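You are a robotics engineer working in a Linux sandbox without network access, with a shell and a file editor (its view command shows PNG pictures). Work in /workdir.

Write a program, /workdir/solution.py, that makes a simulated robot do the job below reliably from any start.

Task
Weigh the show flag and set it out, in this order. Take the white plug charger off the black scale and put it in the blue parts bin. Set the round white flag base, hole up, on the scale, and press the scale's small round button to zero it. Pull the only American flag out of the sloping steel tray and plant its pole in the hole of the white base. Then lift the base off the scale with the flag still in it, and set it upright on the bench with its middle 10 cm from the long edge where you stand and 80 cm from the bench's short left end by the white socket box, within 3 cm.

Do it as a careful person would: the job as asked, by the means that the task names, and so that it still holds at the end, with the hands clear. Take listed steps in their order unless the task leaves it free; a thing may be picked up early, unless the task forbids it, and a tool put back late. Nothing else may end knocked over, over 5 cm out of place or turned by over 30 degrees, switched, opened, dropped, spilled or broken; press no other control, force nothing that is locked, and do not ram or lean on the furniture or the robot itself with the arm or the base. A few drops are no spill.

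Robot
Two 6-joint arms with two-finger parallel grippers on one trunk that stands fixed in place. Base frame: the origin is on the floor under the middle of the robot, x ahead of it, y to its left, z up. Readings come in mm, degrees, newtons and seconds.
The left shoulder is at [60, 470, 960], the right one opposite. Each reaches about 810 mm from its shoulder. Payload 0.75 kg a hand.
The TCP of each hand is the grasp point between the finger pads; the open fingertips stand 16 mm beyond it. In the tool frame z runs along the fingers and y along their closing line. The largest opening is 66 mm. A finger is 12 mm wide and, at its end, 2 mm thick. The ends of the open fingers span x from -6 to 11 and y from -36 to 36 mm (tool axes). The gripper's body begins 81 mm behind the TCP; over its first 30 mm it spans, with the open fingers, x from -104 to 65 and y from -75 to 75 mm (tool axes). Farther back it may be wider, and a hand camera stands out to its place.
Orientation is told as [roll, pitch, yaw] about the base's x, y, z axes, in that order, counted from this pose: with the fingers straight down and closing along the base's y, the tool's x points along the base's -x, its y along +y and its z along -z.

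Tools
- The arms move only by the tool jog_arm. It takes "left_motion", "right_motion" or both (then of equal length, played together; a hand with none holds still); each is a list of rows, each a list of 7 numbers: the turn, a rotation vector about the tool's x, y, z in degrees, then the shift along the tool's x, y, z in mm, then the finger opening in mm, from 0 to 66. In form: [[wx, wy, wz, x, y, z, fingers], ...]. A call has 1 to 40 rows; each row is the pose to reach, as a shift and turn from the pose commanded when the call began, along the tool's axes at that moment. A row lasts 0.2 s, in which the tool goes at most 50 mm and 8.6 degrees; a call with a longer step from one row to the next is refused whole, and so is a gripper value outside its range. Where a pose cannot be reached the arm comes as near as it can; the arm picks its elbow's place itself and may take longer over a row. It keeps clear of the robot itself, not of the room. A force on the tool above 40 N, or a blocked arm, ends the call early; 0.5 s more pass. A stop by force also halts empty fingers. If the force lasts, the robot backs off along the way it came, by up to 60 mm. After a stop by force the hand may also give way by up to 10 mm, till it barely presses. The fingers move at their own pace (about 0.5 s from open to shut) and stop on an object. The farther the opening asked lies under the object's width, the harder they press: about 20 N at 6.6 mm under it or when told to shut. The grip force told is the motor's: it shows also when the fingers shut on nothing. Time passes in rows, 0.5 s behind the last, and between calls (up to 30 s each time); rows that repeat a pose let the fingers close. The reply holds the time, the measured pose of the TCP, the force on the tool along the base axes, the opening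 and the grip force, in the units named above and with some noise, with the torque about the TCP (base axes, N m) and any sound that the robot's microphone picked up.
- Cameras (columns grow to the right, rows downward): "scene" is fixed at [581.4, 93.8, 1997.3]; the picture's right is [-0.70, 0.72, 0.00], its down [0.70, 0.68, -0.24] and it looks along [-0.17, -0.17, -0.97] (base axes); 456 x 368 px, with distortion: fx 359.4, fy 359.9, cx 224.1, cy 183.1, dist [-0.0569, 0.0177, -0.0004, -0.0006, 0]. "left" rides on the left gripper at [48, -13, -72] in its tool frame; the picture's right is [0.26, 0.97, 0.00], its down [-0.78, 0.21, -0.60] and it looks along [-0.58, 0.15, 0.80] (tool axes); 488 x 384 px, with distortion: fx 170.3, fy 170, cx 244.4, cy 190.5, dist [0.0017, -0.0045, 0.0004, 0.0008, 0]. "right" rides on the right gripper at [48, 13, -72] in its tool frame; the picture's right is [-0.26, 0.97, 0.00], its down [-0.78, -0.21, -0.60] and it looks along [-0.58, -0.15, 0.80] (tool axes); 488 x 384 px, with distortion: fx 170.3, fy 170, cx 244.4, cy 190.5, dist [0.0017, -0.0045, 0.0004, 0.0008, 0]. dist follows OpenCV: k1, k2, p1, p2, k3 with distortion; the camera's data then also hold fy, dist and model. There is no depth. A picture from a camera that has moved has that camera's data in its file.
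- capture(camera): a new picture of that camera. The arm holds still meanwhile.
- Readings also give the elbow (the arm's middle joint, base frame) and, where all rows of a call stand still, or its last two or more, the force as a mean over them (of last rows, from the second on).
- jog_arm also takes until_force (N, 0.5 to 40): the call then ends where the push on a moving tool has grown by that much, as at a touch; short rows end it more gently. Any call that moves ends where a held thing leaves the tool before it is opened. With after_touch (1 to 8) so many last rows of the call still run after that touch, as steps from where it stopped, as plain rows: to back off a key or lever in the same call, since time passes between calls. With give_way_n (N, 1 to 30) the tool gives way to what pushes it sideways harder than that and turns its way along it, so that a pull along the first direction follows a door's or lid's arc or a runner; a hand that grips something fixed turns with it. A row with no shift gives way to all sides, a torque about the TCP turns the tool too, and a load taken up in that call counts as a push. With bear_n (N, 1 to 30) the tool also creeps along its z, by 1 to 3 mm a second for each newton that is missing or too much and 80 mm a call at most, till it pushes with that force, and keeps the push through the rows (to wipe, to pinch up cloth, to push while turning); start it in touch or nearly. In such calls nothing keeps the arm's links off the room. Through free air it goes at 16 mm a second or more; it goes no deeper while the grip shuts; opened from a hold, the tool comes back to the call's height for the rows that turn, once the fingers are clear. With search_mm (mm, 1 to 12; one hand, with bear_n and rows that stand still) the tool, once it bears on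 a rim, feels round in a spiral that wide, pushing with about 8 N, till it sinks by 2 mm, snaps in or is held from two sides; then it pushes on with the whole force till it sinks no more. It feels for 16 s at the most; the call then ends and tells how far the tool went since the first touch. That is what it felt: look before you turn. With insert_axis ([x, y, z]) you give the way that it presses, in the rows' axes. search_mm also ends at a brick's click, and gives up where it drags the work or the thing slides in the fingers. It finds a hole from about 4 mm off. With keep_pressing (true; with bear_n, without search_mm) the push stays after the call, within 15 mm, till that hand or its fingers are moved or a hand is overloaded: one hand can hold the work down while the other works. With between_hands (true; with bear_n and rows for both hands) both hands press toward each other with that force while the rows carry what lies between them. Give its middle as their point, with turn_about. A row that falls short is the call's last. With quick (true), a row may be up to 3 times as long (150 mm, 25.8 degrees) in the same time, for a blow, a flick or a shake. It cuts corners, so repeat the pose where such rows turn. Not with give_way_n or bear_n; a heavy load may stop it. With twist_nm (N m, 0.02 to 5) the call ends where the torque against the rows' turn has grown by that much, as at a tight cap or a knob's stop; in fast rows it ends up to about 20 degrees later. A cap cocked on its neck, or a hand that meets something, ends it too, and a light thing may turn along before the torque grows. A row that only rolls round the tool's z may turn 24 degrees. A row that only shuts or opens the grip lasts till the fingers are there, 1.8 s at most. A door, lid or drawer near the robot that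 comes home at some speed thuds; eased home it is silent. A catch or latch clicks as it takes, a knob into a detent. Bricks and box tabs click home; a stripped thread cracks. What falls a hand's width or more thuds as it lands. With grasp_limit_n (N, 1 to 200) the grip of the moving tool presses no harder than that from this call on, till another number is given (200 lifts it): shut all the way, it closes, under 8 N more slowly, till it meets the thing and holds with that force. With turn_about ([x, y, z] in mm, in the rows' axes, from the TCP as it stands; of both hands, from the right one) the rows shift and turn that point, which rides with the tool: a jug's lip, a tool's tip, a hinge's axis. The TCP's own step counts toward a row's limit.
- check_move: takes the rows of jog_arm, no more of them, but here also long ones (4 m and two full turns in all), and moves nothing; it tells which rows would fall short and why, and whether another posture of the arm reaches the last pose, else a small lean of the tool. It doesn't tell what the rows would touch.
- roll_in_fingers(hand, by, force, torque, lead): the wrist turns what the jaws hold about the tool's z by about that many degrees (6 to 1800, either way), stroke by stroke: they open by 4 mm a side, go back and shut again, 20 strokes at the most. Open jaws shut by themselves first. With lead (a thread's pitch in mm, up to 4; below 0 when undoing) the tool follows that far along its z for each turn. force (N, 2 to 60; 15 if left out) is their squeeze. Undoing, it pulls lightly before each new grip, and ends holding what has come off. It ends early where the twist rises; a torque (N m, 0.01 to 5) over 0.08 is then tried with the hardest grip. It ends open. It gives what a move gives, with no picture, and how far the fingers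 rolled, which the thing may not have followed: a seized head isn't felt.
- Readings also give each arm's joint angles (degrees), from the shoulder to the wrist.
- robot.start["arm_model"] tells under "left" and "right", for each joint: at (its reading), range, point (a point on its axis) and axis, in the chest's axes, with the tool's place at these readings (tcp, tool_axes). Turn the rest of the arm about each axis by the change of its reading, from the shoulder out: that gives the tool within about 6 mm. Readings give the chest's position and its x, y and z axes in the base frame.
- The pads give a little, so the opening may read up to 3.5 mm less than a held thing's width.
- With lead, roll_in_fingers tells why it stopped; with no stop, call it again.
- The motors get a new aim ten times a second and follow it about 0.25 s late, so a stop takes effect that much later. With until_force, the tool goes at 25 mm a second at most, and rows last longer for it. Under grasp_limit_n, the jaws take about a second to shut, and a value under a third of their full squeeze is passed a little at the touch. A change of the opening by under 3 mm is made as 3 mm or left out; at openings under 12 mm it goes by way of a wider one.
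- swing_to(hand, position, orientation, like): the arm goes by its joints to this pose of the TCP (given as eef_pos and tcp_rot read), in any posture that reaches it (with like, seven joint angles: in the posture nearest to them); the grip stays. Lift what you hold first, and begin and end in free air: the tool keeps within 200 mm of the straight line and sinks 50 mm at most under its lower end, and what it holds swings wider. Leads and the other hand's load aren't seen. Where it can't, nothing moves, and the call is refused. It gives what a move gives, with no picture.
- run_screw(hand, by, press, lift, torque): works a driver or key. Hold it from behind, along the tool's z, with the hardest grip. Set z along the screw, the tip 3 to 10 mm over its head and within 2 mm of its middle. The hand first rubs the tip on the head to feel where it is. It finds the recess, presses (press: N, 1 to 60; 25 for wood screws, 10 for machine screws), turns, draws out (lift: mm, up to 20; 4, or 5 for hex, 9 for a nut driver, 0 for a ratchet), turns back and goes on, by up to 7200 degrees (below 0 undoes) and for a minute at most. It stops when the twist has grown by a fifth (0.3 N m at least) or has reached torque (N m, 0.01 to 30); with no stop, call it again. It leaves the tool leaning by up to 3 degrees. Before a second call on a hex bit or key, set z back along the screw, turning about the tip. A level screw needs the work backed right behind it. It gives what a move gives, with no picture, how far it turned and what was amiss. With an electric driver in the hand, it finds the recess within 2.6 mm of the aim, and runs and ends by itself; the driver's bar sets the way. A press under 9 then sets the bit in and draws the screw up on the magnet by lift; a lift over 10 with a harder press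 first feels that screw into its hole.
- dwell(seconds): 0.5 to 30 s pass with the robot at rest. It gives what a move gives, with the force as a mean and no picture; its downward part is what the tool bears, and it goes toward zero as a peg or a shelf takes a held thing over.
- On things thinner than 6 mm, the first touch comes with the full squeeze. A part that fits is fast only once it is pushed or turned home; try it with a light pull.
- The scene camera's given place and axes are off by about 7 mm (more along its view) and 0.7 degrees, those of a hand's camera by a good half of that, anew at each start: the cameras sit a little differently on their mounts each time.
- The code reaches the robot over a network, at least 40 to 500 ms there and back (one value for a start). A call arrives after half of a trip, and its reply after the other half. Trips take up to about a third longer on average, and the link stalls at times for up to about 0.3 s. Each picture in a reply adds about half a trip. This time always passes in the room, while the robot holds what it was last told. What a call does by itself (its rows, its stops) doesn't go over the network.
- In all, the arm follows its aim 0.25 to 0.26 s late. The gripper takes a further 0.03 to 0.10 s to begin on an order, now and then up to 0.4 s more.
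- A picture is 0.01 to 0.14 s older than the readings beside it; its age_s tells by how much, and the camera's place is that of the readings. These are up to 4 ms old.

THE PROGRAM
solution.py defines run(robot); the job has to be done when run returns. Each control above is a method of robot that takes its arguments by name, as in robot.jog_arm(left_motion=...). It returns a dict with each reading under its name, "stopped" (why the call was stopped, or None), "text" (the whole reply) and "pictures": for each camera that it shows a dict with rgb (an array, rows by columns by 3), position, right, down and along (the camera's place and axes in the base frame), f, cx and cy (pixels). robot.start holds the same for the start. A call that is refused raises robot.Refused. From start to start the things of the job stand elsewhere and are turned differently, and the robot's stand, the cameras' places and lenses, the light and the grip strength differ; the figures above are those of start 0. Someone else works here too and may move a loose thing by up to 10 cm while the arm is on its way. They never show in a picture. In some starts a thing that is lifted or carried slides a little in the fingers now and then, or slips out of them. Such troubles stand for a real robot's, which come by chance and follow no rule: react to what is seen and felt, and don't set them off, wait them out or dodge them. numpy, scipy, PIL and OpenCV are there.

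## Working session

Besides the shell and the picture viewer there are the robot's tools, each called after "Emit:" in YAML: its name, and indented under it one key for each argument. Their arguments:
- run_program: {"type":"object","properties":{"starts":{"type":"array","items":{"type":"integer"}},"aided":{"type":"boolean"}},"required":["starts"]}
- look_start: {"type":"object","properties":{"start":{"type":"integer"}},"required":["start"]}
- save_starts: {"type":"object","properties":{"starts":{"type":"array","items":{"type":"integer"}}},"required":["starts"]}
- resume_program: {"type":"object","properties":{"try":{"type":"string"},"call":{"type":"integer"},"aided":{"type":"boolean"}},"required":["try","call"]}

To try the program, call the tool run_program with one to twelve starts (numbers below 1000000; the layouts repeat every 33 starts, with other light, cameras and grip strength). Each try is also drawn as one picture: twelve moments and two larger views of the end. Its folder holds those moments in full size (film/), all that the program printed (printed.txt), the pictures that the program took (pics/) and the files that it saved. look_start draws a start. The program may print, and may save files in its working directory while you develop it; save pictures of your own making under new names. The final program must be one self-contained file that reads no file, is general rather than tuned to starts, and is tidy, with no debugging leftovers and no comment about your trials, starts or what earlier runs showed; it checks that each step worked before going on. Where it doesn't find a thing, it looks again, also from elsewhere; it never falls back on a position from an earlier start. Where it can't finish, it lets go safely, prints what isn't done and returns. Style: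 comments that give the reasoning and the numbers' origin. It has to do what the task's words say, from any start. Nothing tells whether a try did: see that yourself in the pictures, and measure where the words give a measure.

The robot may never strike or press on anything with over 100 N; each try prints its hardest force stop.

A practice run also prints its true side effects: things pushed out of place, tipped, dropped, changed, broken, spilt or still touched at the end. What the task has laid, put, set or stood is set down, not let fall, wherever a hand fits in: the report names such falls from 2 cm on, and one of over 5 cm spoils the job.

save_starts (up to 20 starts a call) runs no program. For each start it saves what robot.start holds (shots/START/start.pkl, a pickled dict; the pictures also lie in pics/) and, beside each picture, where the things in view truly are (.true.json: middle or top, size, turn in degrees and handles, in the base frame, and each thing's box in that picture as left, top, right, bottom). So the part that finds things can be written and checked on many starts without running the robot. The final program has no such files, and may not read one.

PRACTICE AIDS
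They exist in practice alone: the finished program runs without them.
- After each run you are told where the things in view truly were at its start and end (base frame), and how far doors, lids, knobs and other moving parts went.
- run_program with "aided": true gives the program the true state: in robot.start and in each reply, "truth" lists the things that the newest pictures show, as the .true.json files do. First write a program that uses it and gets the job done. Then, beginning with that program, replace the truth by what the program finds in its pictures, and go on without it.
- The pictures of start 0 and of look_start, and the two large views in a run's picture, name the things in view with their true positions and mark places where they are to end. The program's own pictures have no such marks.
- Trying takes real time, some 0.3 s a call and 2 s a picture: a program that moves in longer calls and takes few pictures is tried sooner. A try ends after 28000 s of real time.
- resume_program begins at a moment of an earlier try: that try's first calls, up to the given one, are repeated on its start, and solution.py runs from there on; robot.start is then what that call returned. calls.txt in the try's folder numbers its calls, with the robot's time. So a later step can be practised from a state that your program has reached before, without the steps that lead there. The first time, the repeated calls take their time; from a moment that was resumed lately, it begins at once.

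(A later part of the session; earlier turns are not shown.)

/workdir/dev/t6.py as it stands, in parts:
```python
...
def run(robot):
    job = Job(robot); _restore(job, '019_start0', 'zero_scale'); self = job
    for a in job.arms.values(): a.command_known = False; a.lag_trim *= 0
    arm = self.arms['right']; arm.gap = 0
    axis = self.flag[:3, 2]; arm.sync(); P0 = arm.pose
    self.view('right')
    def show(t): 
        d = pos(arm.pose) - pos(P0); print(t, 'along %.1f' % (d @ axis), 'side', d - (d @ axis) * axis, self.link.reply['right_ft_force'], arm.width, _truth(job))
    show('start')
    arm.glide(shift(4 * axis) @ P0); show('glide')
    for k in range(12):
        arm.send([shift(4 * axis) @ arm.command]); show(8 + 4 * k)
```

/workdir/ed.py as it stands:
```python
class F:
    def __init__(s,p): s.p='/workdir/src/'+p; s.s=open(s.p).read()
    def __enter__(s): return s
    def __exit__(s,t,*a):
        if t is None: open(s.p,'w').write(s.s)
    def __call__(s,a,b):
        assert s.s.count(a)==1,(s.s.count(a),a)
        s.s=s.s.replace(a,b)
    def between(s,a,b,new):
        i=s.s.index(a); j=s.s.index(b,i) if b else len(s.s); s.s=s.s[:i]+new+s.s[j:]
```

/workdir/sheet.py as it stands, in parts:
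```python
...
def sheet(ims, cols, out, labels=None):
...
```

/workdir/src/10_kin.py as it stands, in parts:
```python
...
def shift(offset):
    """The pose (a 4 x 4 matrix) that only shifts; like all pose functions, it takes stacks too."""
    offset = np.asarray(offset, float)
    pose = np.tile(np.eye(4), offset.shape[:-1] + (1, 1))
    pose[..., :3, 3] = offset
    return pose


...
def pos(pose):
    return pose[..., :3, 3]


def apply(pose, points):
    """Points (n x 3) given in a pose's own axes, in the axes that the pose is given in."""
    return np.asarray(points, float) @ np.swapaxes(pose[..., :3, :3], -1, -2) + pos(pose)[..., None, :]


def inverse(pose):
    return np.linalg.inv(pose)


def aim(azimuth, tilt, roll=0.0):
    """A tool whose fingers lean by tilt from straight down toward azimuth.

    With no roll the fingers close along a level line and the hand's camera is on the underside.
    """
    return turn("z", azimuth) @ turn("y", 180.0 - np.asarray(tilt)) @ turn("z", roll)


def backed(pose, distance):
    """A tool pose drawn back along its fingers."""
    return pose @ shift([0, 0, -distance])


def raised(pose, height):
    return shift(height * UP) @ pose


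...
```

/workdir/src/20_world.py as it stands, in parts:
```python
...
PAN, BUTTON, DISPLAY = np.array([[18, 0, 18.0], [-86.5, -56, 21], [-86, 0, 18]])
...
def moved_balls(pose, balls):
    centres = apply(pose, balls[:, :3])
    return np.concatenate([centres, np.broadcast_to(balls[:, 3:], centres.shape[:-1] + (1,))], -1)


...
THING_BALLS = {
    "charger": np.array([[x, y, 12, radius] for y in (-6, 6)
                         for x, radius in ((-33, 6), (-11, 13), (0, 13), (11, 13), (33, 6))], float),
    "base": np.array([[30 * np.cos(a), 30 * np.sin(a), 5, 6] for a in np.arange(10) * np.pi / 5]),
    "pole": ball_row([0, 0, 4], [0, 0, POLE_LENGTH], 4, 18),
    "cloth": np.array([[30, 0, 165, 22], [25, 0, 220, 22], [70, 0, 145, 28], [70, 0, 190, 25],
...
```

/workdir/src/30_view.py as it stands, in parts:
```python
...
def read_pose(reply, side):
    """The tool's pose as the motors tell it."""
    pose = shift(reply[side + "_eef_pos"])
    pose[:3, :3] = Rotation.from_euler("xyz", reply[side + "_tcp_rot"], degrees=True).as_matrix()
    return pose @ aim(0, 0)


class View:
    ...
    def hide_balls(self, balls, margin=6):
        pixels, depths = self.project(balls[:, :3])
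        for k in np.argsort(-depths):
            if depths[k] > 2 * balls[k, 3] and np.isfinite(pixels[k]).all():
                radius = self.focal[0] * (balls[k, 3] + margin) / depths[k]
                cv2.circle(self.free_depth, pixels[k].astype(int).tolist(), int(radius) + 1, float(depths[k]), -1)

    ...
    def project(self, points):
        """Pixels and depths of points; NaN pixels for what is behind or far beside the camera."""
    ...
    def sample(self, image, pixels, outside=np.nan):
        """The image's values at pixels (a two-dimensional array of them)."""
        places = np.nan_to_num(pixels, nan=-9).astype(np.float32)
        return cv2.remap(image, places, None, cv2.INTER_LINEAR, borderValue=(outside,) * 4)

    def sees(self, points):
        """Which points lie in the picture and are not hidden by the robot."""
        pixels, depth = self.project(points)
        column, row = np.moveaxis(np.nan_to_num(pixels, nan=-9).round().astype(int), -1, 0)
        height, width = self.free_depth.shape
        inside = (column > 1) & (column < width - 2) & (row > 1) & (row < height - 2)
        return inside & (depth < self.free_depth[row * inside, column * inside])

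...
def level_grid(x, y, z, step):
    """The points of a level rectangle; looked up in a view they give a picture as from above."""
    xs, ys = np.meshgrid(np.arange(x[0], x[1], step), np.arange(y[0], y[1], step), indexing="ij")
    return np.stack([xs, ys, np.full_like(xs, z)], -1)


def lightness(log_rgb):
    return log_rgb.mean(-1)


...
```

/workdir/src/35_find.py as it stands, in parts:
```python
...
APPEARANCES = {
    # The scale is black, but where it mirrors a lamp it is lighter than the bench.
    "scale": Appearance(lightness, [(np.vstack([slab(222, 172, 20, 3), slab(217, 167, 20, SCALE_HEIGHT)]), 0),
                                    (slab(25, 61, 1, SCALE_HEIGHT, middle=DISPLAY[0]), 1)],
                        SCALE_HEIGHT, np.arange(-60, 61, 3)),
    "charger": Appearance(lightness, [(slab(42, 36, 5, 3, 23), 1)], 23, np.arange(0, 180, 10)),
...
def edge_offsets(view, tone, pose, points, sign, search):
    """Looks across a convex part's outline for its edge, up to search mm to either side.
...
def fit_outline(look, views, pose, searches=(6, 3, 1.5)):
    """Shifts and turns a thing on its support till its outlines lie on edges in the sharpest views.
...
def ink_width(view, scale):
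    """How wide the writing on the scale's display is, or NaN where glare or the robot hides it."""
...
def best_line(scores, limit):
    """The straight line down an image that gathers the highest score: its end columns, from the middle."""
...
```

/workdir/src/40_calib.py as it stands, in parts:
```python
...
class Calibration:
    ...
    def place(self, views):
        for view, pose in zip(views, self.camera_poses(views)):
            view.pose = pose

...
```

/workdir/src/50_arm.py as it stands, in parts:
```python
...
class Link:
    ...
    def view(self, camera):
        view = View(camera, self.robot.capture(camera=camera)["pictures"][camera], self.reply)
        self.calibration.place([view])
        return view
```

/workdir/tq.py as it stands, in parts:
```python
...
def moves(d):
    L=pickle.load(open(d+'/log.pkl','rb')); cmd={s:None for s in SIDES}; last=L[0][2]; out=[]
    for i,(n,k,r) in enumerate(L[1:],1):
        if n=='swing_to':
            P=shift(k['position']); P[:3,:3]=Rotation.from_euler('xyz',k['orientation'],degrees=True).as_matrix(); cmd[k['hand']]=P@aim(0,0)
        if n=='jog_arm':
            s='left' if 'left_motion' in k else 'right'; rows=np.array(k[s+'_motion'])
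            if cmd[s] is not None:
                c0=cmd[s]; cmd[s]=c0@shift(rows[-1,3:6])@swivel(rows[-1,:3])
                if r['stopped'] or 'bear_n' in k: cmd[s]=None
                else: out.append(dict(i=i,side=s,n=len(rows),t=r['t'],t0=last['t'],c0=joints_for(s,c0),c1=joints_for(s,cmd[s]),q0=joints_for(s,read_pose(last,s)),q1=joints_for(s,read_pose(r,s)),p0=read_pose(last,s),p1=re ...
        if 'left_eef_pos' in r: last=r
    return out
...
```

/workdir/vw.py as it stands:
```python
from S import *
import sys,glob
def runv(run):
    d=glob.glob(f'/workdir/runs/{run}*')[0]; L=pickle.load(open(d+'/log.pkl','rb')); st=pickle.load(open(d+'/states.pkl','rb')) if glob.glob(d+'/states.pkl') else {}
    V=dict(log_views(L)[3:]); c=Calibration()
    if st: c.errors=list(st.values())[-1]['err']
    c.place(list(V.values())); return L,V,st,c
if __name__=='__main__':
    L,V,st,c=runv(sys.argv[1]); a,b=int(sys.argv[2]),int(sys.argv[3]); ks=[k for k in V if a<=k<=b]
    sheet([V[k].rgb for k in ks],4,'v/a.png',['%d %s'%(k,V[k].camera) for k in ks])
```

```bash
cd /workdir && export OMP_NUM_THREADS=1 && cat > ts.py <<'E'
from vw import *
def overlay(v,look,pose,search=1.5):
    im=np.ascontiguousarray(v.rgb.copy()); sh=[]
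    for part in look.parts:
        E=edge_offsets(v,look.tone,pose,*part,search)
        for e in E:
            p=v.project(e[None,:3])[0][0]
            ok=np.isfinite(e[6]) and abs(e[6])<1.5*np.hypot(.5,.4*e[7])
            cv2.circle(im,p.round().astype(int).tolist(),2,(0,255,0) if ok else (255,0,0) if np.isfinite(e[6]) else (0,128,255),-1)
    return im
if __name__=='__main__':
    L,V,st,c=runv('019_start0'); look=APPEARANCES['scale']; P=st['survey']['things']['scale']
    ks=[k for k in V if k<=125]; print(len(ks))
    print(fit_outline(look,[V[k] for k in ks[:23]],P)[1],fit_outline(look,[V[k] for k in ks[23:]],P)[1])
    ims=[];lab=[]
    for k in [k for k in V if k<215]:
        v=V[k]
        if k>150 and k<195:
            lr=[r for n,_,r in L[:k] if 'left_eef_pos' in r][-1]
            if 20<lr['left_finger_gap']<28: v.hide_balls(moved_balls(read_pose(lr,'left')@inverse(backed(raised(aim(0,42),24),8)),THING_BALLS['base']),3)
        p,s=fit_outline(look,[v],P)
        if np.isfinite(s): print(k,v.camera[0],'%.2f'%s,(pos(p)-pos(P))[:2],end=' | ')
        if s<.5 and len(ims)<12 and (k>125 or len(ims)<5): ims.append(overlay(v,look,p)); lab.append('%d %.2f'%(k,s))
    sheet(ims,4,'v/a.png',lab)
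E
python ts.py
```

```text
47
0.5361415634502745 0.5692233438542565
1 s 0.56 [-0.18  0.01] | 8 r 0.76 [0.2  0.57] | 11 r 0.63 [ 0.78 -0.89] | 16 r 0.47 [ 0.02 -0.45] | 18 r 0.67 [-0.2   0.03] | 21 r 0.57 [-0.39  0.07] | 27 r 0.87 [0.34 0.59] | 29 r 0.00 [-2.35 11.75] | 33 l 0.29 [0.11 0.22] | 35 l 0.53 [-0.09  0.73] | 37 l 0.82 [ 8.   -3.59] | 39 l 0.60 [0.7  0.64] | 41 l 0.66 [0.01 0.59] | 44 l 0.82 [-2.12  4.41] | 46 l 0.36 [-0.15 -2.31] | 53 l 0.62 [0.11 0.06] | 58 l 0.55 [-0.24  1.35] | 66 s 0.58 [-0.18 -0.25] | 71 r 0.07 [-6.78  8.7 ] | 73 r 0.63 [ 0.31 -0.01] | 75 r 0.77 [-0.1 -1.6] | 77 r 0.00 [-3.74 -0.3 ] | 79 r 0.00 [-4.33  0.52] | 81 r 0.52 [0.6 1.4] | 84 r 0.44 [0.51 1.23] | 86 r 0.59 [-0.49 -0.75] | 88 r 0.81 [0.41 0.29] | 91 r 0.51 [-0.24 -0.86] | 95 l 0.37 [0.14 1.49] | 97 l 0.68 [ -0.27 -10.03] | 101 l 0.46 [0.17 0.52] | 104 l 0.79 [-1.76 -4.88] | 106 l 0.87 [ 0.03 -0.45] | 112 l 0.95 [-0.06 -0.05] | 117 l 0.71 [0.47 1.13] | 125 s 0.56 [-0.2  -0.16] | 164 l 0.54 [-0.04 -1.74] | 172 l 0.91 [-1.31 -0.23] | 190 l 0.53 [-0.42 -0.65] | 200 l 0.59 [0.46 0.45] | 206 l 0.56 [0.52 0.77] | 209 l 0.49 [0.39 0.25] | 212 r 0.37 [0.91 3.58] | 
```

View /workdir/v/a.png

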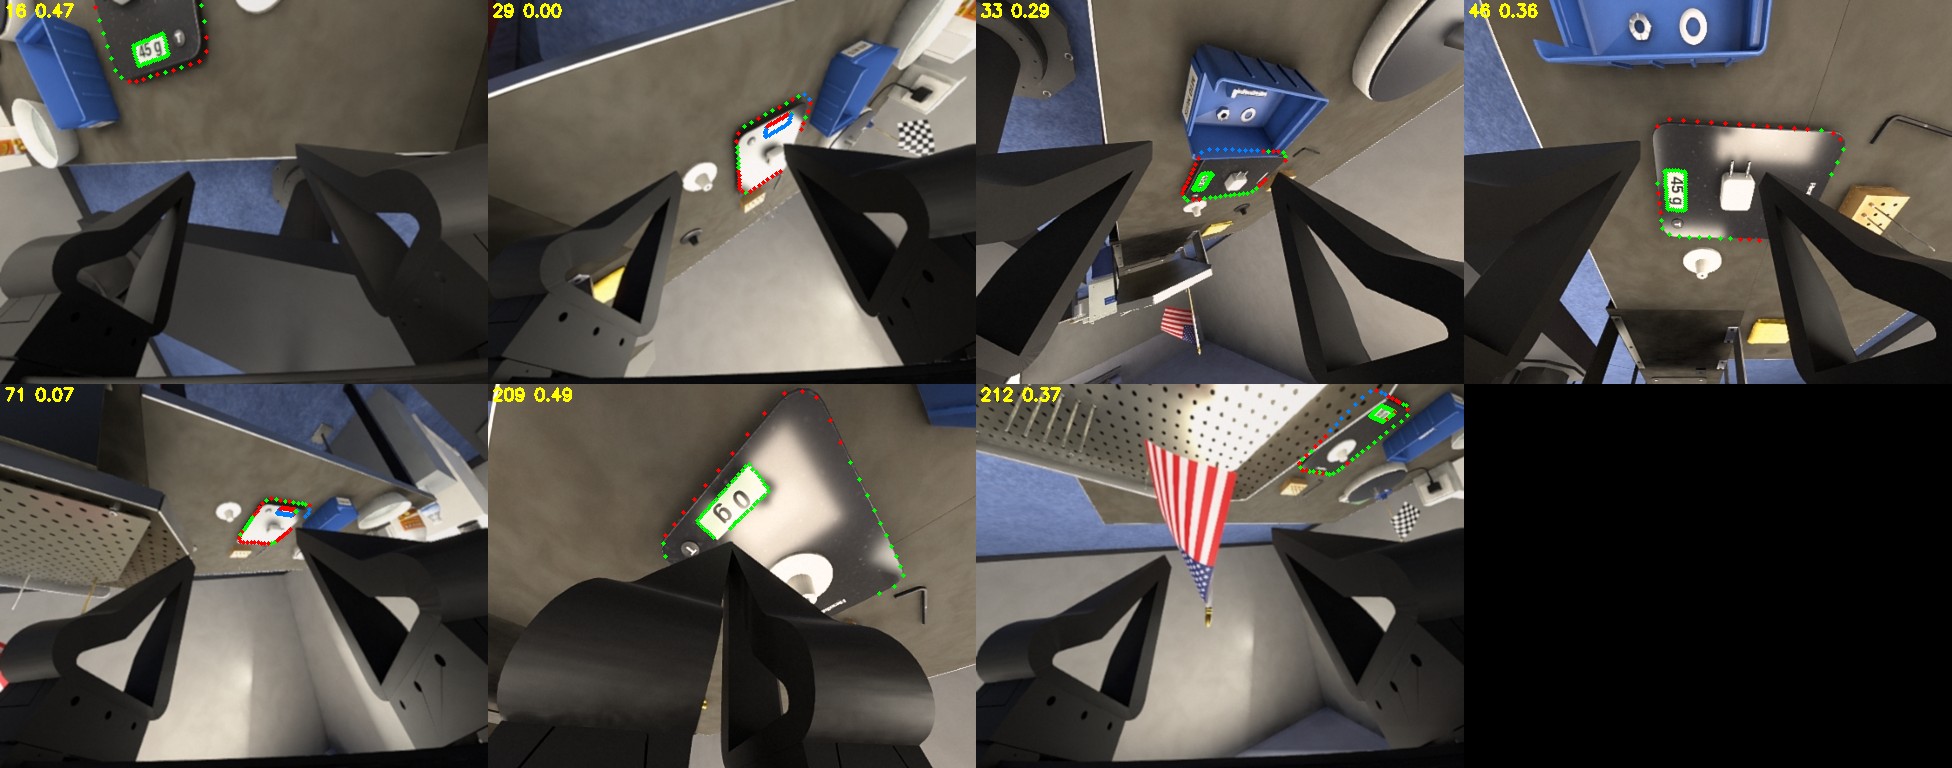

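```bash
cd /workdir && export OMP_NUM_THREADS=1 && cat > tdisp.py <<'E'
from vw import *
import sys
ims=[];lab=[]
for run,a,b in (('019_start2',102,213),('019_start9',104,206)):
    L,V,st,c=runv(run); P=st['zero_scale']['things']['scale']
    for k in [k for k in V if a<k<=b]:
        v=V[k]; p,s=fit_outline(APPEARANCES['scale'],[v],P)
        if not s>=.5: p=P
        g=apply(p@shift(DISPLAY),level_grid((-22,22),(-40,40),0,0.33))
        im=cv2.remap(v.rgb,np.nan_to_num(v.project(g)[0],nan=-9).astype(np.float32),None,cv2.INTER_CUBIC)[::-1,::-1].copy()
        im[~v.sees(g)[::-1,::-1]]//=2
        ims.append(im); lab.append('%d s%.2f w%.0f d%.0f'%(k,s,ink_width(v,p),np.linalg.norm(v.eye-g[0,0])))
sheet(ims,8,'v/a.png',lab)
E
python tdisp.py
```

```text
(no output)
```

View /workdir/v/a.png

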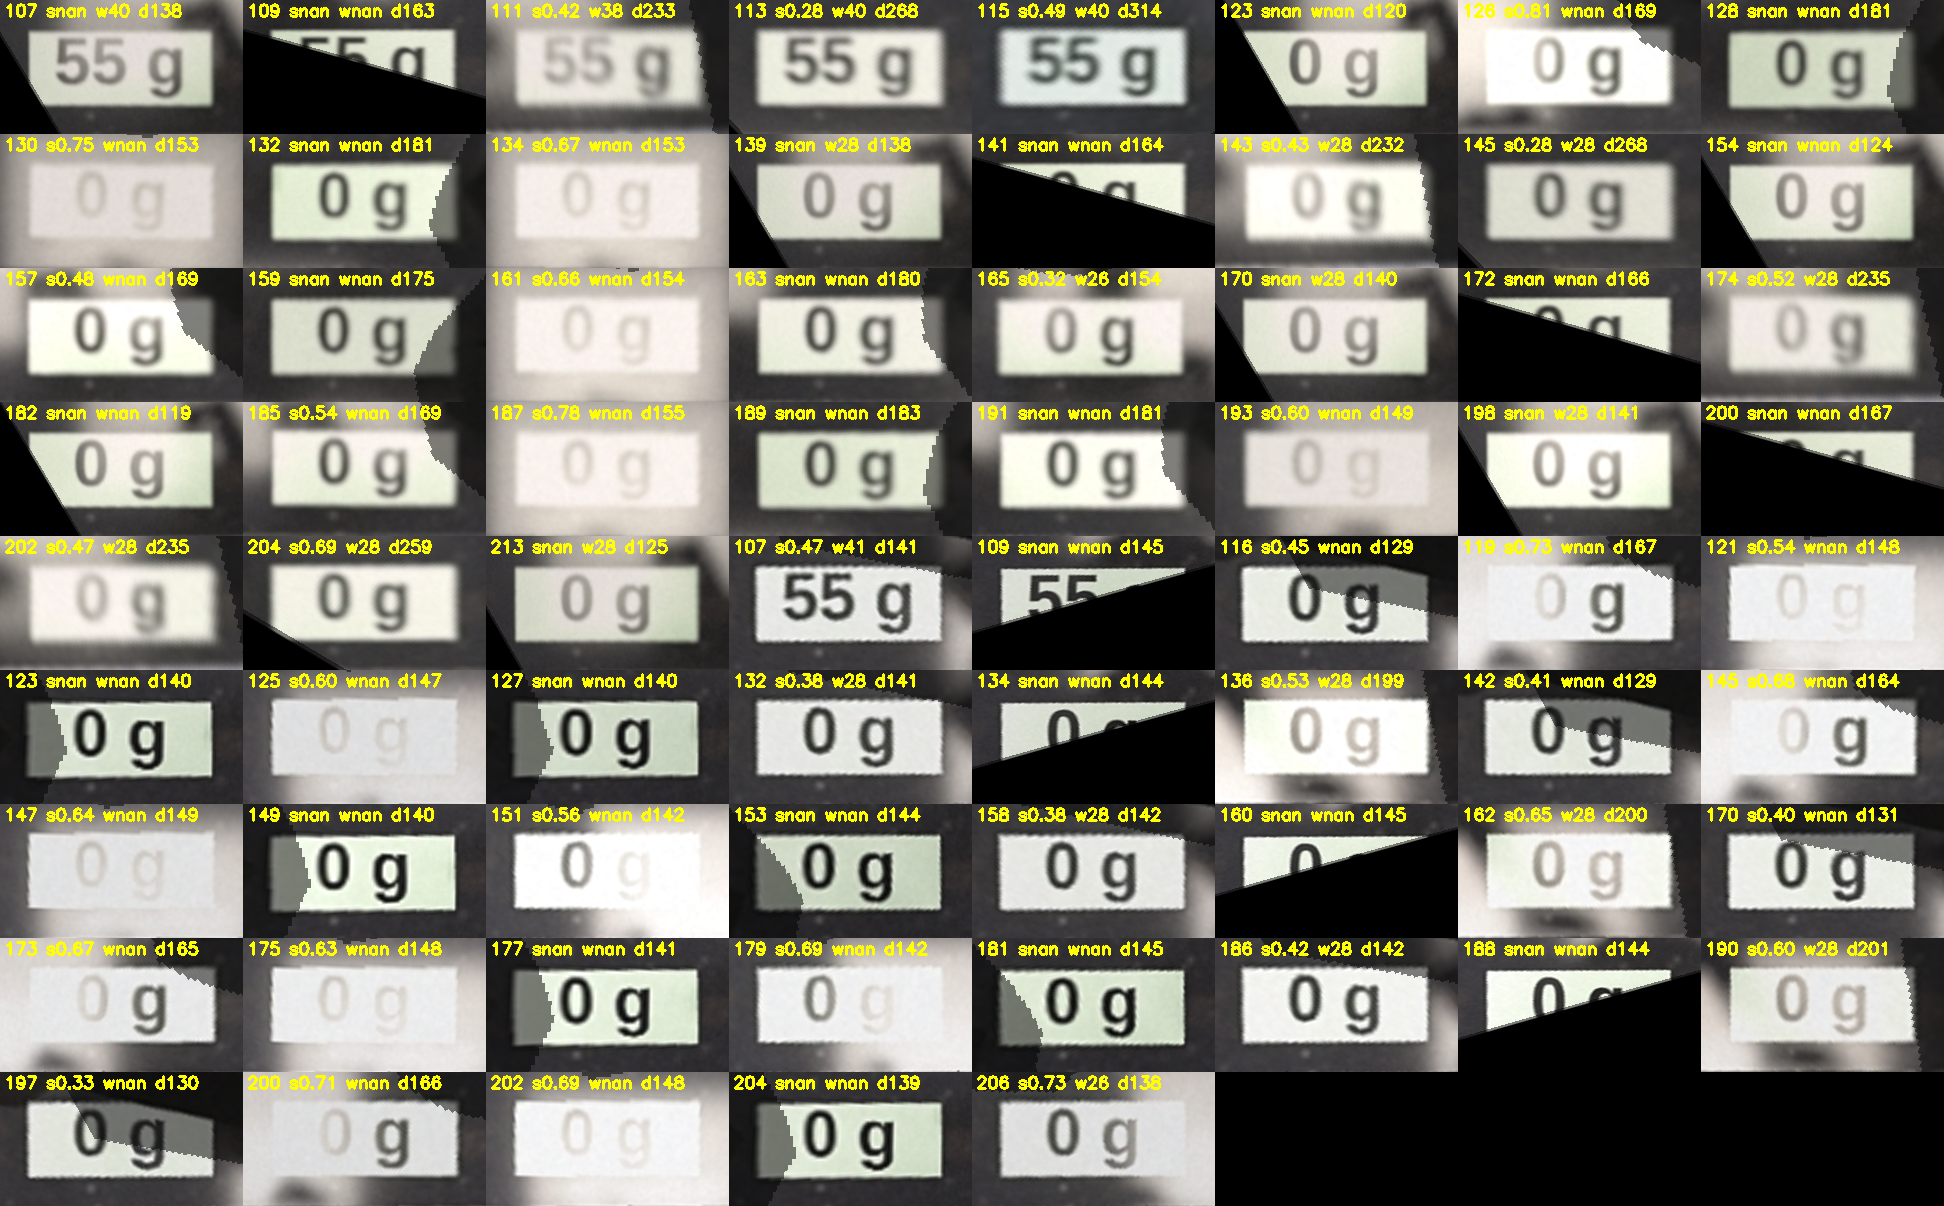

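```bash
cd /workdir && export OMP_NUM_THREADS=1 && python - <<'E'
from ed import F
with F('35_find.py') as r:
    r.between('def ink_width(','def best_line(','''def zero_likeness(view, scale):
    """How well the scale's display matches "0 g": the correlation with a ring that has nothing before it.

    The writing is centred, so with more digits none of them stands at this place.
    """
    step, play = 0.5, 5
    grid = level_grid((-9.5, 12.5), (-1, 25), 0, step)
    ring = np.abs(np.hypot((grid[..., 0] - 1.5) / 6.3, (grid[..., 1] - 8) / 3.8) - 1) < 0.24
    model = cv2.GaussianBlur(np.float32(ring), (0, 0), 1.5)[play:-play, play:-play]
    light = lightness(view.sample(view.log_rgb, view.project(apply(scale @ shift(DISPLAY), grid))[0], 0.0))
    return cv2.matchTemplate(-light, model, cv2.TM_CCOEFF_NORMED).max()


''')
E
cat > tdisp.py <<'E'
from vw import *
import sys
for run in ('019_start2','019_start9','019_start0','019_start3'):
    L,V,st,c=runv(run); P=st['zero_scale']['things']['scale']; click=[i for i,(n,k,r) in enumerate(L) if 'click' in r.get('text','')][0]
    z=[k for k in st if isinstance(k,int)]
    out={0:[],1:[]}
    for k in V:
        v=V[k]; p,s=fit_outline(APPEARANCES['scale'],[v],P)
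        if not s>=.5: p=P
        if v.sees(pos(p@shift(DISPLAY))[None])[0] and np.linalg.norm(v.eye-pos(p))<330: out[k>click].append('%d:%.2f'%(k,zero_likeness(v,p)))
    print(run,z,'\n before',' '.join(out[0]),'\n after',' '.join(out[1]))
E
python tdisp.py
```

```text
019_start2 [61, 78, 102, 213, 266, 296] 
 before 14:0.08 16:0.31 33:0.46 35:0.38 41:0.36 52:0.32 64:0.38 93:0.93 102:0.18 107:0.04 111:0.23 113:0.19 
 after 123:0.11 126:0.92 128:0.95 130:0.93 132:0.95 134:0.93 139:0.92 143:0.93 145:0.96 154:0.90 157:0.93 159:0.95 161:0.93 163:0.95 165:0.93 170:0.92 174:0.93 182:0.67 185:0.94 187:0.93 189:0.94 191:0.96 193:0.96 198:0.93 202:0.94 204:0.96 213:0.93 273:0.69
019_start9 [61, 82, 104, 206] 
 before 13:0.34 16:0.26 73:0.86 96:0.90 98:0.94 107:0.19 
 after 116:0.93 119:0.84 121:0.91 123:0.92 125:0.91 127:0.93 132:0.95 136:0.92 142:0.93 145:0.86 147:0.91 149:0.94 151:0.93 153:0.93 158:0.93 162:0.92 170:0.94 173:0.86 175:0.91 177:0.93 179:0.93 181:0.92 186:0.93 190:0.92 200:0.86 202:0.91 204:0.94 206:0.94 230:-0.19 237:-0.18 244:-0.18 251:-0.18 272:-0.19 281:-0.21 290:-0.22 299:-0.21 324:0.90 328:0.92 329:0.89 340:0.59 341:0.61
019_start0 [125, 145, 197, 209] 
 before 46:0.38 84:0.36 106:0.35 108:-0.14 128:0.38 138:0.87 145:0.93 162:0.92 164:0.94 187:0.93 190:0.94 200:0.16 
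 after 206:0.92 209:0.82
019_start3 [64, 82, 131, 139] 
 before 10:0.38 12:0.40 76:0.88 120:0.66 122:0.94 124:0.95 131:-0.26 134:-0.04 
 after 139:0.87 174:0.89 180:0.89 189:0.94 192:0.88 193:-0.18 201:0.94 204:0.89 213:0.94 219:0.88 227:0.95 230:0.88 231:0.94 239:0.94 247:0.89 251:0.89 259:0.94 262:0.89 263:-0.22 271:0.94 274:0.89 283:0.94 286:0.89 298:0.57
```

```bash
cd /workdir && ls src dev && wc -l src/* && cat build.py && cat src/10_kin.py src/20_world.py
```

```text
dev:
e1.py
e2.py
e3.py
e4.py
lib0.py
log.py
state.py
t1.py
t2.py
t3.py
t4.py
t5.py
t6.py

src:
10_kin.py
20_world.py
30_view.py
35_find.py
40_calib.py
50_arm.py
70_cell.py
80_move.py
85_flag.py
90_job.py
  152 src/10_kin.py
  261 src/20_world.py
  147 src/30_view.py
  284 src/35_find.py
  155 src/40_calib.py
  181 src/50_arm.py
  228 src/70_cell.py
  171 src/80_move.py
  174 src/85_flag.py
  153 src/90_job.py
 1906 total
import glob, sys
src=''.join(open(f).read() for f in sorted(glob.glob('/workdir/src/[0-9]*.py')))
for extra in sys.argv[1:]:
    src+='\n\n'+open(f'/workdir/dev/{extra}.py').read()
open('/workdir/solution.py','w').write(src.rstrip()+'\n')
import itertools
from dataclasses import dataclass, replace

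import cv2
import numpy as np
from scipy.ndimage import maximum_filter
from scipy.optimize import least_squares
from scipy.spatial.distance import cdist
from scipy.spatial.transform import Rotation

# Lengths are in mm and angles in degrees, in the robot's base frame unless a comment says otherwise.
SIDES = ("left", "right")
OTHER = {"left": "right", "right": "left"}
UP = np.array([0.0, 0.0, 1.0])


class Setback(Exception):
    """Something did not go as planned: a move was stopped, a thing slipped, or it is not where it was."""


# ---------------------------------------------------------------------------------------------
# Poses and the arms' kinematics
# ---------------------------------------------------------------------------------------------

# Link lengths, joint senses and ranges as robot.start["arm_model"] gives them.
SHOULDER = {"left": np.array([60.0, 470.0, 960.0]), "right": np.array([60.0, -470.0, 960.0])}
SENSE = {"left": np.array([-1, 1, 1, -1, 1, -1.0]), "right": np.ones(6)}
UPPER_ARM, FOREARM, HAND = np.array([59.55, 0.0, 300.0]), 300.0, 199.8
# The ranges used for planning keep 6 degrees off the joints' ends, and keep the elbow and the wrist
# bent: stretched out, either one is singular and the arm no longer follows a straight line.
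JOINT_LOW = np.array([-110, -95, 36, -168, 14, -168.0])
JOINT_HIGH = np.array([110, 64, 165, 168, 120, 168.0])
# About how far the hand's outer parts travel for one degree of each joint, in mm.
JOINT_LEVER = np.array([10, 10, 7, 3, 3.5, 2.0])


def unit(v):
    v = np.asarray(v, float)
    return v / np.linalg.norm(v, axis=-1, keepdims=True)


def wrap(degrees, period=360):
    return (degrees + period / 2) % period - period / 2


def bearing(v):
    """The direction of a vector on the floor plan, from x toward y."""
    return np.degrees(np.arctan2(v[..., 1], v[..., 0]))


def shift(offset):
    """The pose (a 4 x 4 matrix) that only shifts; like all pose functions, it takes stacks too."""
    offset = np.asarray(offset, float)
    pose = np.tile(np.eye(4), offset.shape[:-1] + (1, 1))
    pose[..., :3, 3] = offset
    return pose


def turn(axis, degrees):
    """The pose that only turns, about the axis "x", "y" or "z"."""
    angle = np.radians(degrees)
    i, j = {"x": (1, 2), "y": (2, 0), "z": (0, 1)}[axis]
    pose = np.tile(np.eye(4), np.shape(angle) + (1, 1))
    pose[..., i, i] = pose[..., j, j] = np.cos(angle)
    pose[..., j, i], pose[..., i, j] = np.sin(angle), -np.sin(angle)
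    return pose


def swivel(rotation_vector):
    """The pose that only turns, by a rotation vector in degrees."""
    rotation_vector = np.asarray(rotation_vector, float)
    pose = np.tile(np.eye(4), rotation_vector.shape[:-1] + (1, 1))
    pose[..., :3, :3] = Rotation.from_rotvec(rotation_vector, degrees=True).as_matrix()
    return pose


def turn_of(pose):
    """The rotation vector of a pose, in degrees."""
    return Rotation.from_matrix(pose[..., :3, :3]).as_rotvec(degrees=True)


def pos(pose):
    return pose[..., :3, 3]


def apply(pose, points):
    """Points (n x 3) given in a pose's own axes, in the axes that the pose is given in."""
    return np.asarray(points, float) @ np.swapaxes(pose[..., :3, :3], -1, -2) + pos(pose)[..., None, :]


def inverse(pose):
    return np.linalg.inv(pose)


def aim(azimuth, tilt, roll=0.0):
    """A tool whose fingers lean by tilt from straight down toward azimuth.

    With no roll the fingers close along a level line and the hand's camera is on the underside.
    """
    return turn("z", azimuth) @ turn("y", 180.0 - np.asarray(tilt)) @ turn("z", roll)


def backed(pose, distance):
    """A tool pose drawn back along its fingers."""
    return pose @ shift([0, 0, -distance])


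def raised(pose, height):
    return shift(height * UP) @ pose


def blend(first, last, shares):
    """Poses on the straight way from one pose to another."""
    shares = np.asarray(shares, float)[:, None]
    poses = first @ swivel(shares * turn_of(inverse(first) @ last))
    poses[:, :3, 3] = pos(first) + shares * (pos(last) - pos(first))
    return poses


def links(side, joints):
    """The elbow's place, the wrist's place and the tool's pose at these joint angles."""
    q = np.moveaxis(np.asarray(joints, float), -1, 0)
    elbow = shift(SHOULDER[side]) @ turn("z", q[0]) @ turn("y", q[1]) @ shift(UPPER_ARM)
    wrist = elbow @ turn("y", q[2]) @ shift(FOREARM * UP)
    tool = wrist @ turn("z", q[3]) @ turn("y", q[4]) @ turn("z", q[5]) @ shift(HAND * UP)
    return pos(elbow), pos(wrist), tool


def tool_at(side, joints):
    return links(side, joints)[2]


def joints_for(side, pose):
    """The joint angles for a tool pose, elbow up and wrist bent forward; NaN where out of reach."""
    wrist = pos(pose) - HAND * pose[..., :3, 2] - SHOULDER[side]
    upper, crank = np.linalg.norm(UPPER_ARM), np.degrees(np.arctan2(UPPER_ARM[0], UPPER_ARM[2]))
    span = np.linalg.norm(wrist, axis=-1)
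    with np.errstate(invalid="ignore"):
        bend = np.degrees(np.arccos((span ** 2 - upper ** 2 - FOREARM ** 2) / (2 * upper * FOREARM)))
        rise = np.degrees(np.arccos((span ** 2 + upper ** 2 - FOREARM ** 2) / (2 * upper * span)))
        waist, elbow = bearing(wrist), bend + crank
        shoulder = np.degrees(np.arccos(wrist[..., 2] / span)) - rise - crank
    hand = turn("y", -shoulder - elbow) @ turn("z", -waist) @ pose
    pitch = np.degrees(np.arccos(np.clip(hand[..., 2, 2], -1, 1)))
    roll = np.degrees(np.arctan2(hand[..., 2, 1], -hand[..., 2, 0]))
    return np.stack([waist, shoulder, elbow, bearing(hand[..., :3, 2]), pitch, roll], -1)


def in_range(joints):
    return np.all((joints >= JOINT_LOW) & (joints <= JOINT_HIGH), axis=-1)


# ---------------------------------------------------------------------------------------------
# Shapes: the robot as balls, the room as boxes. Sizes were measured in the hand cameras' pictures.
# ---------------------------------------------------------------------------------------------

BENCH_TOP = 790.0
BENCH_SIZE = np.array([750.0, 1370.0])      # between the outer sides of its white edging
GOAL = np.array([100.0, -800.0, 0.0])       # the task's measures, from the bench's near left corner
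TRAY = shift([204, -1100, 184]) @ turn("x", 13)     # from that corner: the socket in the tray's face

# A thing's own axes start in the middle of its underside, with z up.
SCALE_HEIGHT = 18.0
PAN, BUTTON, DISPLAY = np.array([[18, 0, 18.0], [-86.5, -56, 21], [-86, 0, 18]])
HUB_HEIGHT, HOLE_WIDTH, HOLE_DEPTH = 32.0, 6.0, 25.0
CHARGER_WIDTH = 36.0        # its prongs show poorly, so room is left for them at both ends of its x
# The flag's axes start at the pole's foot, with z along the pole and the cloth toward x.
POLE_LENGTH, POLE_WIDTH, SOCKET_DEPTH, CLOTH_START = 278.0, 5.0, 28.0, 148.0

# Each ball is x, y, z and radius in tool axes. A finger's y counts outward from its pad.
FINGER_BALLS = np.array([
    [-1, 1, 12, 4], [5, 1, 12, 4], [-1, 2, 0, 5], [7, 2, 0, 5], [-3, 4, -14, 6], [11, 4, -14, 6],
    [-4, 5, -28, 7], [15, 5, -28, 7], [-5, 7, -43, 8], [19, 7, -43, 8], [-6, 8, -58, 10],
    [24, 8, -58, 10], [5, 10, -72, 16.0]])
HAND_BALLS = np.array([
    [-8, -52, -102, 26], [-8, -18, -104, 28], [-8, 18, -104, 28], [-8, 52, -102, 26],     # rails
    [-4, 0, -138, 32], [0, 0, -170, 32], [30, 0, -96, 18],                                # wrist
    [-50, 0, -124, 22], [-84, -9, -110, 25], [-84, 9, -110, 25.0]])                       # top block
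CAMERA_BALL = {"left": [53, -13, -80, 15], "right": [53, 13, -80, 15]}
# Along the forearm from the wrist, and along the upper arm from the elbow: share of the way, radius.
FOREARM_BALLS = np.array([[0, 36], [.11, 34], [.22, 34], [.33, 34], [.45, 28], [.56, 28], [.67, 28],
                          [.8, 42], [1, 52]])
UPPER_ARM_BALLS = np.array([[.2, 45], [.4, 45], [.6, 45], [.8, 50], [1, 55]])
NO_BALLS = np.zeros((0, 4))


def ball_row(first, last, radius, count):
    return np.c_[np.linspace(first, last, count), np.full(count, float(radius))]


def moved_balls(pose, balls):
    centres = apply(pose, balls[:, :3])
    return np.concatenate([centres, np.broadcast_to(balls[:, 3:], centres.shape[:-1] + (1,))], -1)


def arm_balls(side, joints, gap, load=NO_BALLS):
    """The balls of an arm, and of what it holds (load, in tool axes), at these joint angles."""
    elbow, wrist, tool = links(side, joints)
    finger = FINGER_BALLS + [0, gap / 2, 0, 0]
    parts = [moved_balls(tool, np.vstack([finger, finger * [1, -1, 1, 1], HAND_BALLS,
                                          CAMERA_BALL[side], load]))]
    for first, last, balls in ((wrist, elbow, FOREARM_BALLS), (elbow, SHOULDER[side], UPPER_ARM_BALLS)):
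        centres = first[..., None, :] + balls[:, :1] * (last - first)[..., None, :]
        parts.append(np.concatenate([centres, np.broadcast_to(balls[:, 1:], centres.shape[:-1] + (1,))], -1))
    return np.concatenate(parts, -2)


def box(pose, x, y, z, rounding=0.0, soft=False):
    """A box that spans the ranges x, y and z of a pose's axes, with rounded edges.

    A soft one never counts as nearer than 10 mm: it is avoided, but brushed if there is no other way.
    """
    low, high = np.array([x, y, z], float).T
    halves = np.maximum((high - low) / 2 - rounding, 0)
    return inverse(pose @ shift((low + high) / 2)), halves, rounding, 10 if soft else -np.inf


def furniture_boxes(bench):
    """The bench with the tray bolted to it, and the space taken by what stands about on it."""
    tray = bench @ TRAY
    tip = tray @ shift([-146, 151, 0])
    slab = (-50, 4)                             # 45 thick, and some room for error in its place
    return [
        box(bench, (0, 750), (-1370, 0), (-300, 0)),
        box(bench, (-25, 310), (-1600, -1020), (0, 110)),               # the tray's legs
        box(tray, (-237, 86), (-420, 60), slab, 5),                     # its face
        box(tip @ turn("z", -17), (0, 222), (-90, 5), slab, 5),         # its pointed upper end
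        box(tip @ turn("z", 25.5), (-100, 0), (-70, 5), slab, 5),
        box(tray, (-237, -150), (40, 112), slab, 5),
        box(tray, (78, 88), (-420, 36), (0, 22)),                       # its far lip
        box(tray, (-36, 12), (-300, -88), (0, 72)),                     # the pins stuck in it
        box(bench, (395, 750), (-1370, 0), (0, 45)),                    # the back row of things
        box(bench, (405, 465), (-720, -630), (0, 105)),                 # ... with a block of needles
        box(bench, (-20, 520), (-175, 100), (0, 290)),                  # bottle, socket box, other flag
        box(bench, (-5, 155), (-350, -190), (-80, 55), 40),             # bowl
        box(bench, (240, 490), (-405, -175), (-80, 70), 40),            # turntable
        box(np.eye(4), (-300, 170), (-700, 700), (600, 835)),           # the robot's own base plate
    ]


def thing_boxes(name, pose):
    if name == "scale":
        return [box(pose, (-110, 110), (-85, 85), (0, SCALE_HEIGHT))]
    if name == "charger":
        return [box(pose, (-22, 22), (-18, 18), (0, 24)), box(pose, (-39, 39), (-12, 12), (9, 15))]
    if name == "base":
        return [box(pose, (-34, 34), (-34, 34), (0, 6)), box(pose, (-12, 12), (-12, 12), (0, HUB_HEIGHT))]
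    if name == "bin":
        return [box(pose, (-75, 75), (-50, -46), (0, 65)), box(pose, (-75, 75), (46, 50), (0, 65)),
                box(pose, (-75, -70), (-50, 50), (0, 65)), box(pose, (70, 75), (-50, 50), (0, 65)),
                box(pose, (-70, 70), (-46, 46), (0, 14))]               # the floor with loose parts
    if name == "pole":
        return [box(pose, (-3, 3), (-3, 3), (0, POLE_LENGTH), 3)]
    return [box(pose, (0, 50), (-12, 12), (CLOTH_START - 10, 255), 10, soft=True),      # the cloth,
            box(pose, (40, 112), (-45, 45), (108, 205), 25, soft=True)]                 # which droops outward


THING_BALLS = {
    "charger": np.array([[x, y, 12, radius] for y in (-6, 6)
                         for x, radius in ((-33, 6), (-11, 13), (0, 13), (11, 13), (33, 6))], float),
    "base": np.array([[30 * np.cos(a), 30 * np.sin(a), 5, 6] for a in np.arange(10) * np.pi / 5]),
    "pole": ball_row([0, 0, 4], [0, 0, POLE_LENGTH], 4, 18),
    "cloth": np.array([[30, 0, 165, 22], [25, 0, 220, 22], [70, 0, 145, 28], [70, 0, 190, 25],
                       [95, 28, 122, 20], [95, -28, 150, 20.0]]),
}


class Space:
    """The obstacles that one arm has to keep clear of, with its finger gap and what it holds."""

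    def __init__(self, side, gap, boxes, balls=NO_BALLS, load=NO_BALLS):
        self.side, self.gap, self.balls, self.load = side, gap, balls, load
        self.frames, self.halves, self.roundings, self.floors = (np.array(part) for part in zip(*boxes))

    def gaps(self, balls):
        """The distances from each box, and from the other arm as a whole, to some balls."""
        outside = np.maximum(np.abs(apply(self.frames, balls[:, :3])) - self.halves[:, None], 0)
        to_boxes = np.sqrt(np.einsum("bnk,bnk->bn", outside, outside)) - self.roundings[:, None]
        to_arm = (cdist(balls[:, :3], self.balls[:, :3]) - self.balls[:, 3]).min(1, initial=1e3)
        return np.vstack([np.maximum(to_boxes - balls[:, 3], self.floors[:, None]), to_arm - balls[:, 3]])

    def distances(self, joints):
        """For each row of joint angles, the distance to each obstacle; -inf if out of range."""
        rows = np.reshape(joints, (-1, 6))
        result = np.full((len(rows), len(self.frames) + 1), -np.inf)
        usable = np.flatnonzero(in_range(rows))
        for first in range(0, len(usable), 100):
            part = usable[first:first + 100]
            apart = self.gaps(arm_balls(self.side, rows[part], self.gap, self.load).reshape(-1, 4))
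            result[part] = apart.reshape(len(apart), len(part), -1).min(2).T
        return result.reshape(np.shape(joints)[:-1] + result.shape[1:])

    def in_sight(self, eye, target, size):
        """Whether no obstacle hides a place, leaving aside what lies within its size of it."""
        points = target + np.arange(size, np.linalg.norm(eye - target), 6)[:, None] * unit(eye - target)
        return not len(points) or self.gaps(np.c_[points, np.full(len(points), 4)]).min() > 0

    def clearance(self, joints):
        return self.distances(joints).min(-1)

    def strain(self, poses, least=1.0):
        """How awkward each tool pose is: about 1 for each near obstacle or nearly straight joint.

        It is infinite out of reach, and with less than the least clearance.
        """
        joints = joints_for(self.side, poses)
        apart = self.distances(joints)
        free = apart.min(-1) >= least
        q = np.moveaxis(joints, -1, 0)
        posture = (np.exp((JOINT_LOW[2] - q[2]) / 12) + np.exp((JOINT_LOW[4] - q[4]) / 10)
                   + (q[3] / 170) ** 4 + (q[5] / 170) ** 4)
        return np.where(free, np.exp(-np.maximum(apart, 0) / 10).sum(-1) + posture, np.inf)

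    def line_strain(self, poses, away, least=1.0):
        """The worst strain on the straight ways from the poses to where a shift puts them."""
        strain = self.strain(poses, least)
        away = np.broadcast_to(away, poses.shape[:-2] + (3,))
        for share in (0.15, 0.4, 0.7, 1.0):
            free = np.isfinite(strain)
            strain[free] = np.maximum(strain[free], self.strain(shift(share * away[free]) @ poses[free], least))
        return strain

    def approach_strain(self, poses, distance):
        """The same for coming straight along the fingers."""
        return self.line_strain(poses, -distance * poses[..., :3, 2])


# ---------------------------------------------------------------------------------------------
# Finding a way
# ---------------------------------------------------------------------------------------------

def find_path(first, last, low, high, lever, clearance, margin, rounds=600):
    """Corners of a free way between two states, by two random trees that grow together; or None.

    lever turns each coordinate into mm of travel. The margin tapers off toward an end that itself
    lies nearer than that to an obstacle.
    """
    rng = np.random.default_rng(0)
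    ends = np.array([first, last], float)
    slack = np.minimum(clearance(ends), margin) - 0.5
    if not np.isfinite(slack).all():
        return None

    def distance(a, b):
        return np.linalg.norm((a - b) * lever, axis=-1)

    def reach(a, b):
        """How far one gets from a toward b, and whether that is all the way."""
        states = np.linspace(a, b, int(distance(a, b) / 10) + 2)
        needed = np.minimum(margin, (slack + 0.1 * distance(states[:, None], ends)).min(1))
        blocked = np.flatnonzero(clearance(states) < needed)
        return (states[max(blocked[0] - 2, 0)], False) if len(blocked) else (b, True)

    def grow(tree, target, limit):
        nearest = int(np.argmin(distance(np.array([node for node, _ in tree]), target)))
        node = tree[nearest][0]
        share = min(1.0, limit / max(distance(node, target), 1e-9))
        state, arrived = reach(node, node + share * (target - node))
        if arrived or distance(state, node) > 5:
            tree.append((state, nearest))
        return arrived

    def branch(tree):
        states, index = [], len(tree) - 1
        while index is not None:
            state, index = tree[index]
            states.append(state)
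        return states

    if reach(*ends)[1]:
        return ends
    trees = [(ends[0], None)], [(ends[1], None)]
    for count in range(rounds):
        mine, theirs = trees[count % 2], trees[1 - count % 2]
        spread = (60 + 2 * count) / lever       # search near the straight way first
        between = ends[0] + rng.uniform() * (ends[1] - ends[0])
        size = len(mine)
        grow(mine, np.clip(between + spread * rng.normal(size=len(lever)), low, high), 200)
        if len(mine) > size and grow(theirs, mine[-1][0], np.inf):
            path = branch(trees[0])[::-1] + branch(trees[1])[1:]
            corners, at = [path[0]], 0
            while at < len(path) - 1:           # cut every corner that can be cut
                at = next(k for k in range(len(path) - 1, at, -1) if k == at + 1 or reach(path[at], path[k])[1])
                corners.append(path[at])
            return np.array(corners)
    return None


def joint_path(space, first, last, margin):
    """A free way between two postures as a list of legs (rows of joint angles), or None."""
    corners = find_path(first, last, JOINT_LOW, JOINT_HIGH, JOINT_LEVER, space.clearance, margin)
    if corners is None:
        return None
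    return [np.linspace(a, b, 30) for a, b in zip(corners, corners[1:])]


def upright_path(space, first, last, margin, ceiling):
    """The like between two tool poses, with no turn but about the vertical, and below a ceiling."""
    heading = first.copy()
    heading[:3, 3] = 0
    swing = turn_of(last @ inverse(first))[2]

    def joints(states):
        return joints_for(space.side, shift(states[..., :3]) @ turn("z", states[..., 3]) @ heading)

    low, high = np.array([200, -900, BENCH_TOP, -120]), np.array([850, 900, ceiling, 120])
    corners = find_path(np.r_[pos(first), 0], np.r_[pos(last), swing], low, high, np.array([1, 1, 1, 4.0]),
                        lambda states: space.clearance(joints(states)), margin)
    if corners is None:
        return None
    return [joints(np.linspace(a, b, 60)) for a, b in zip(corners, corners[1:])]
```

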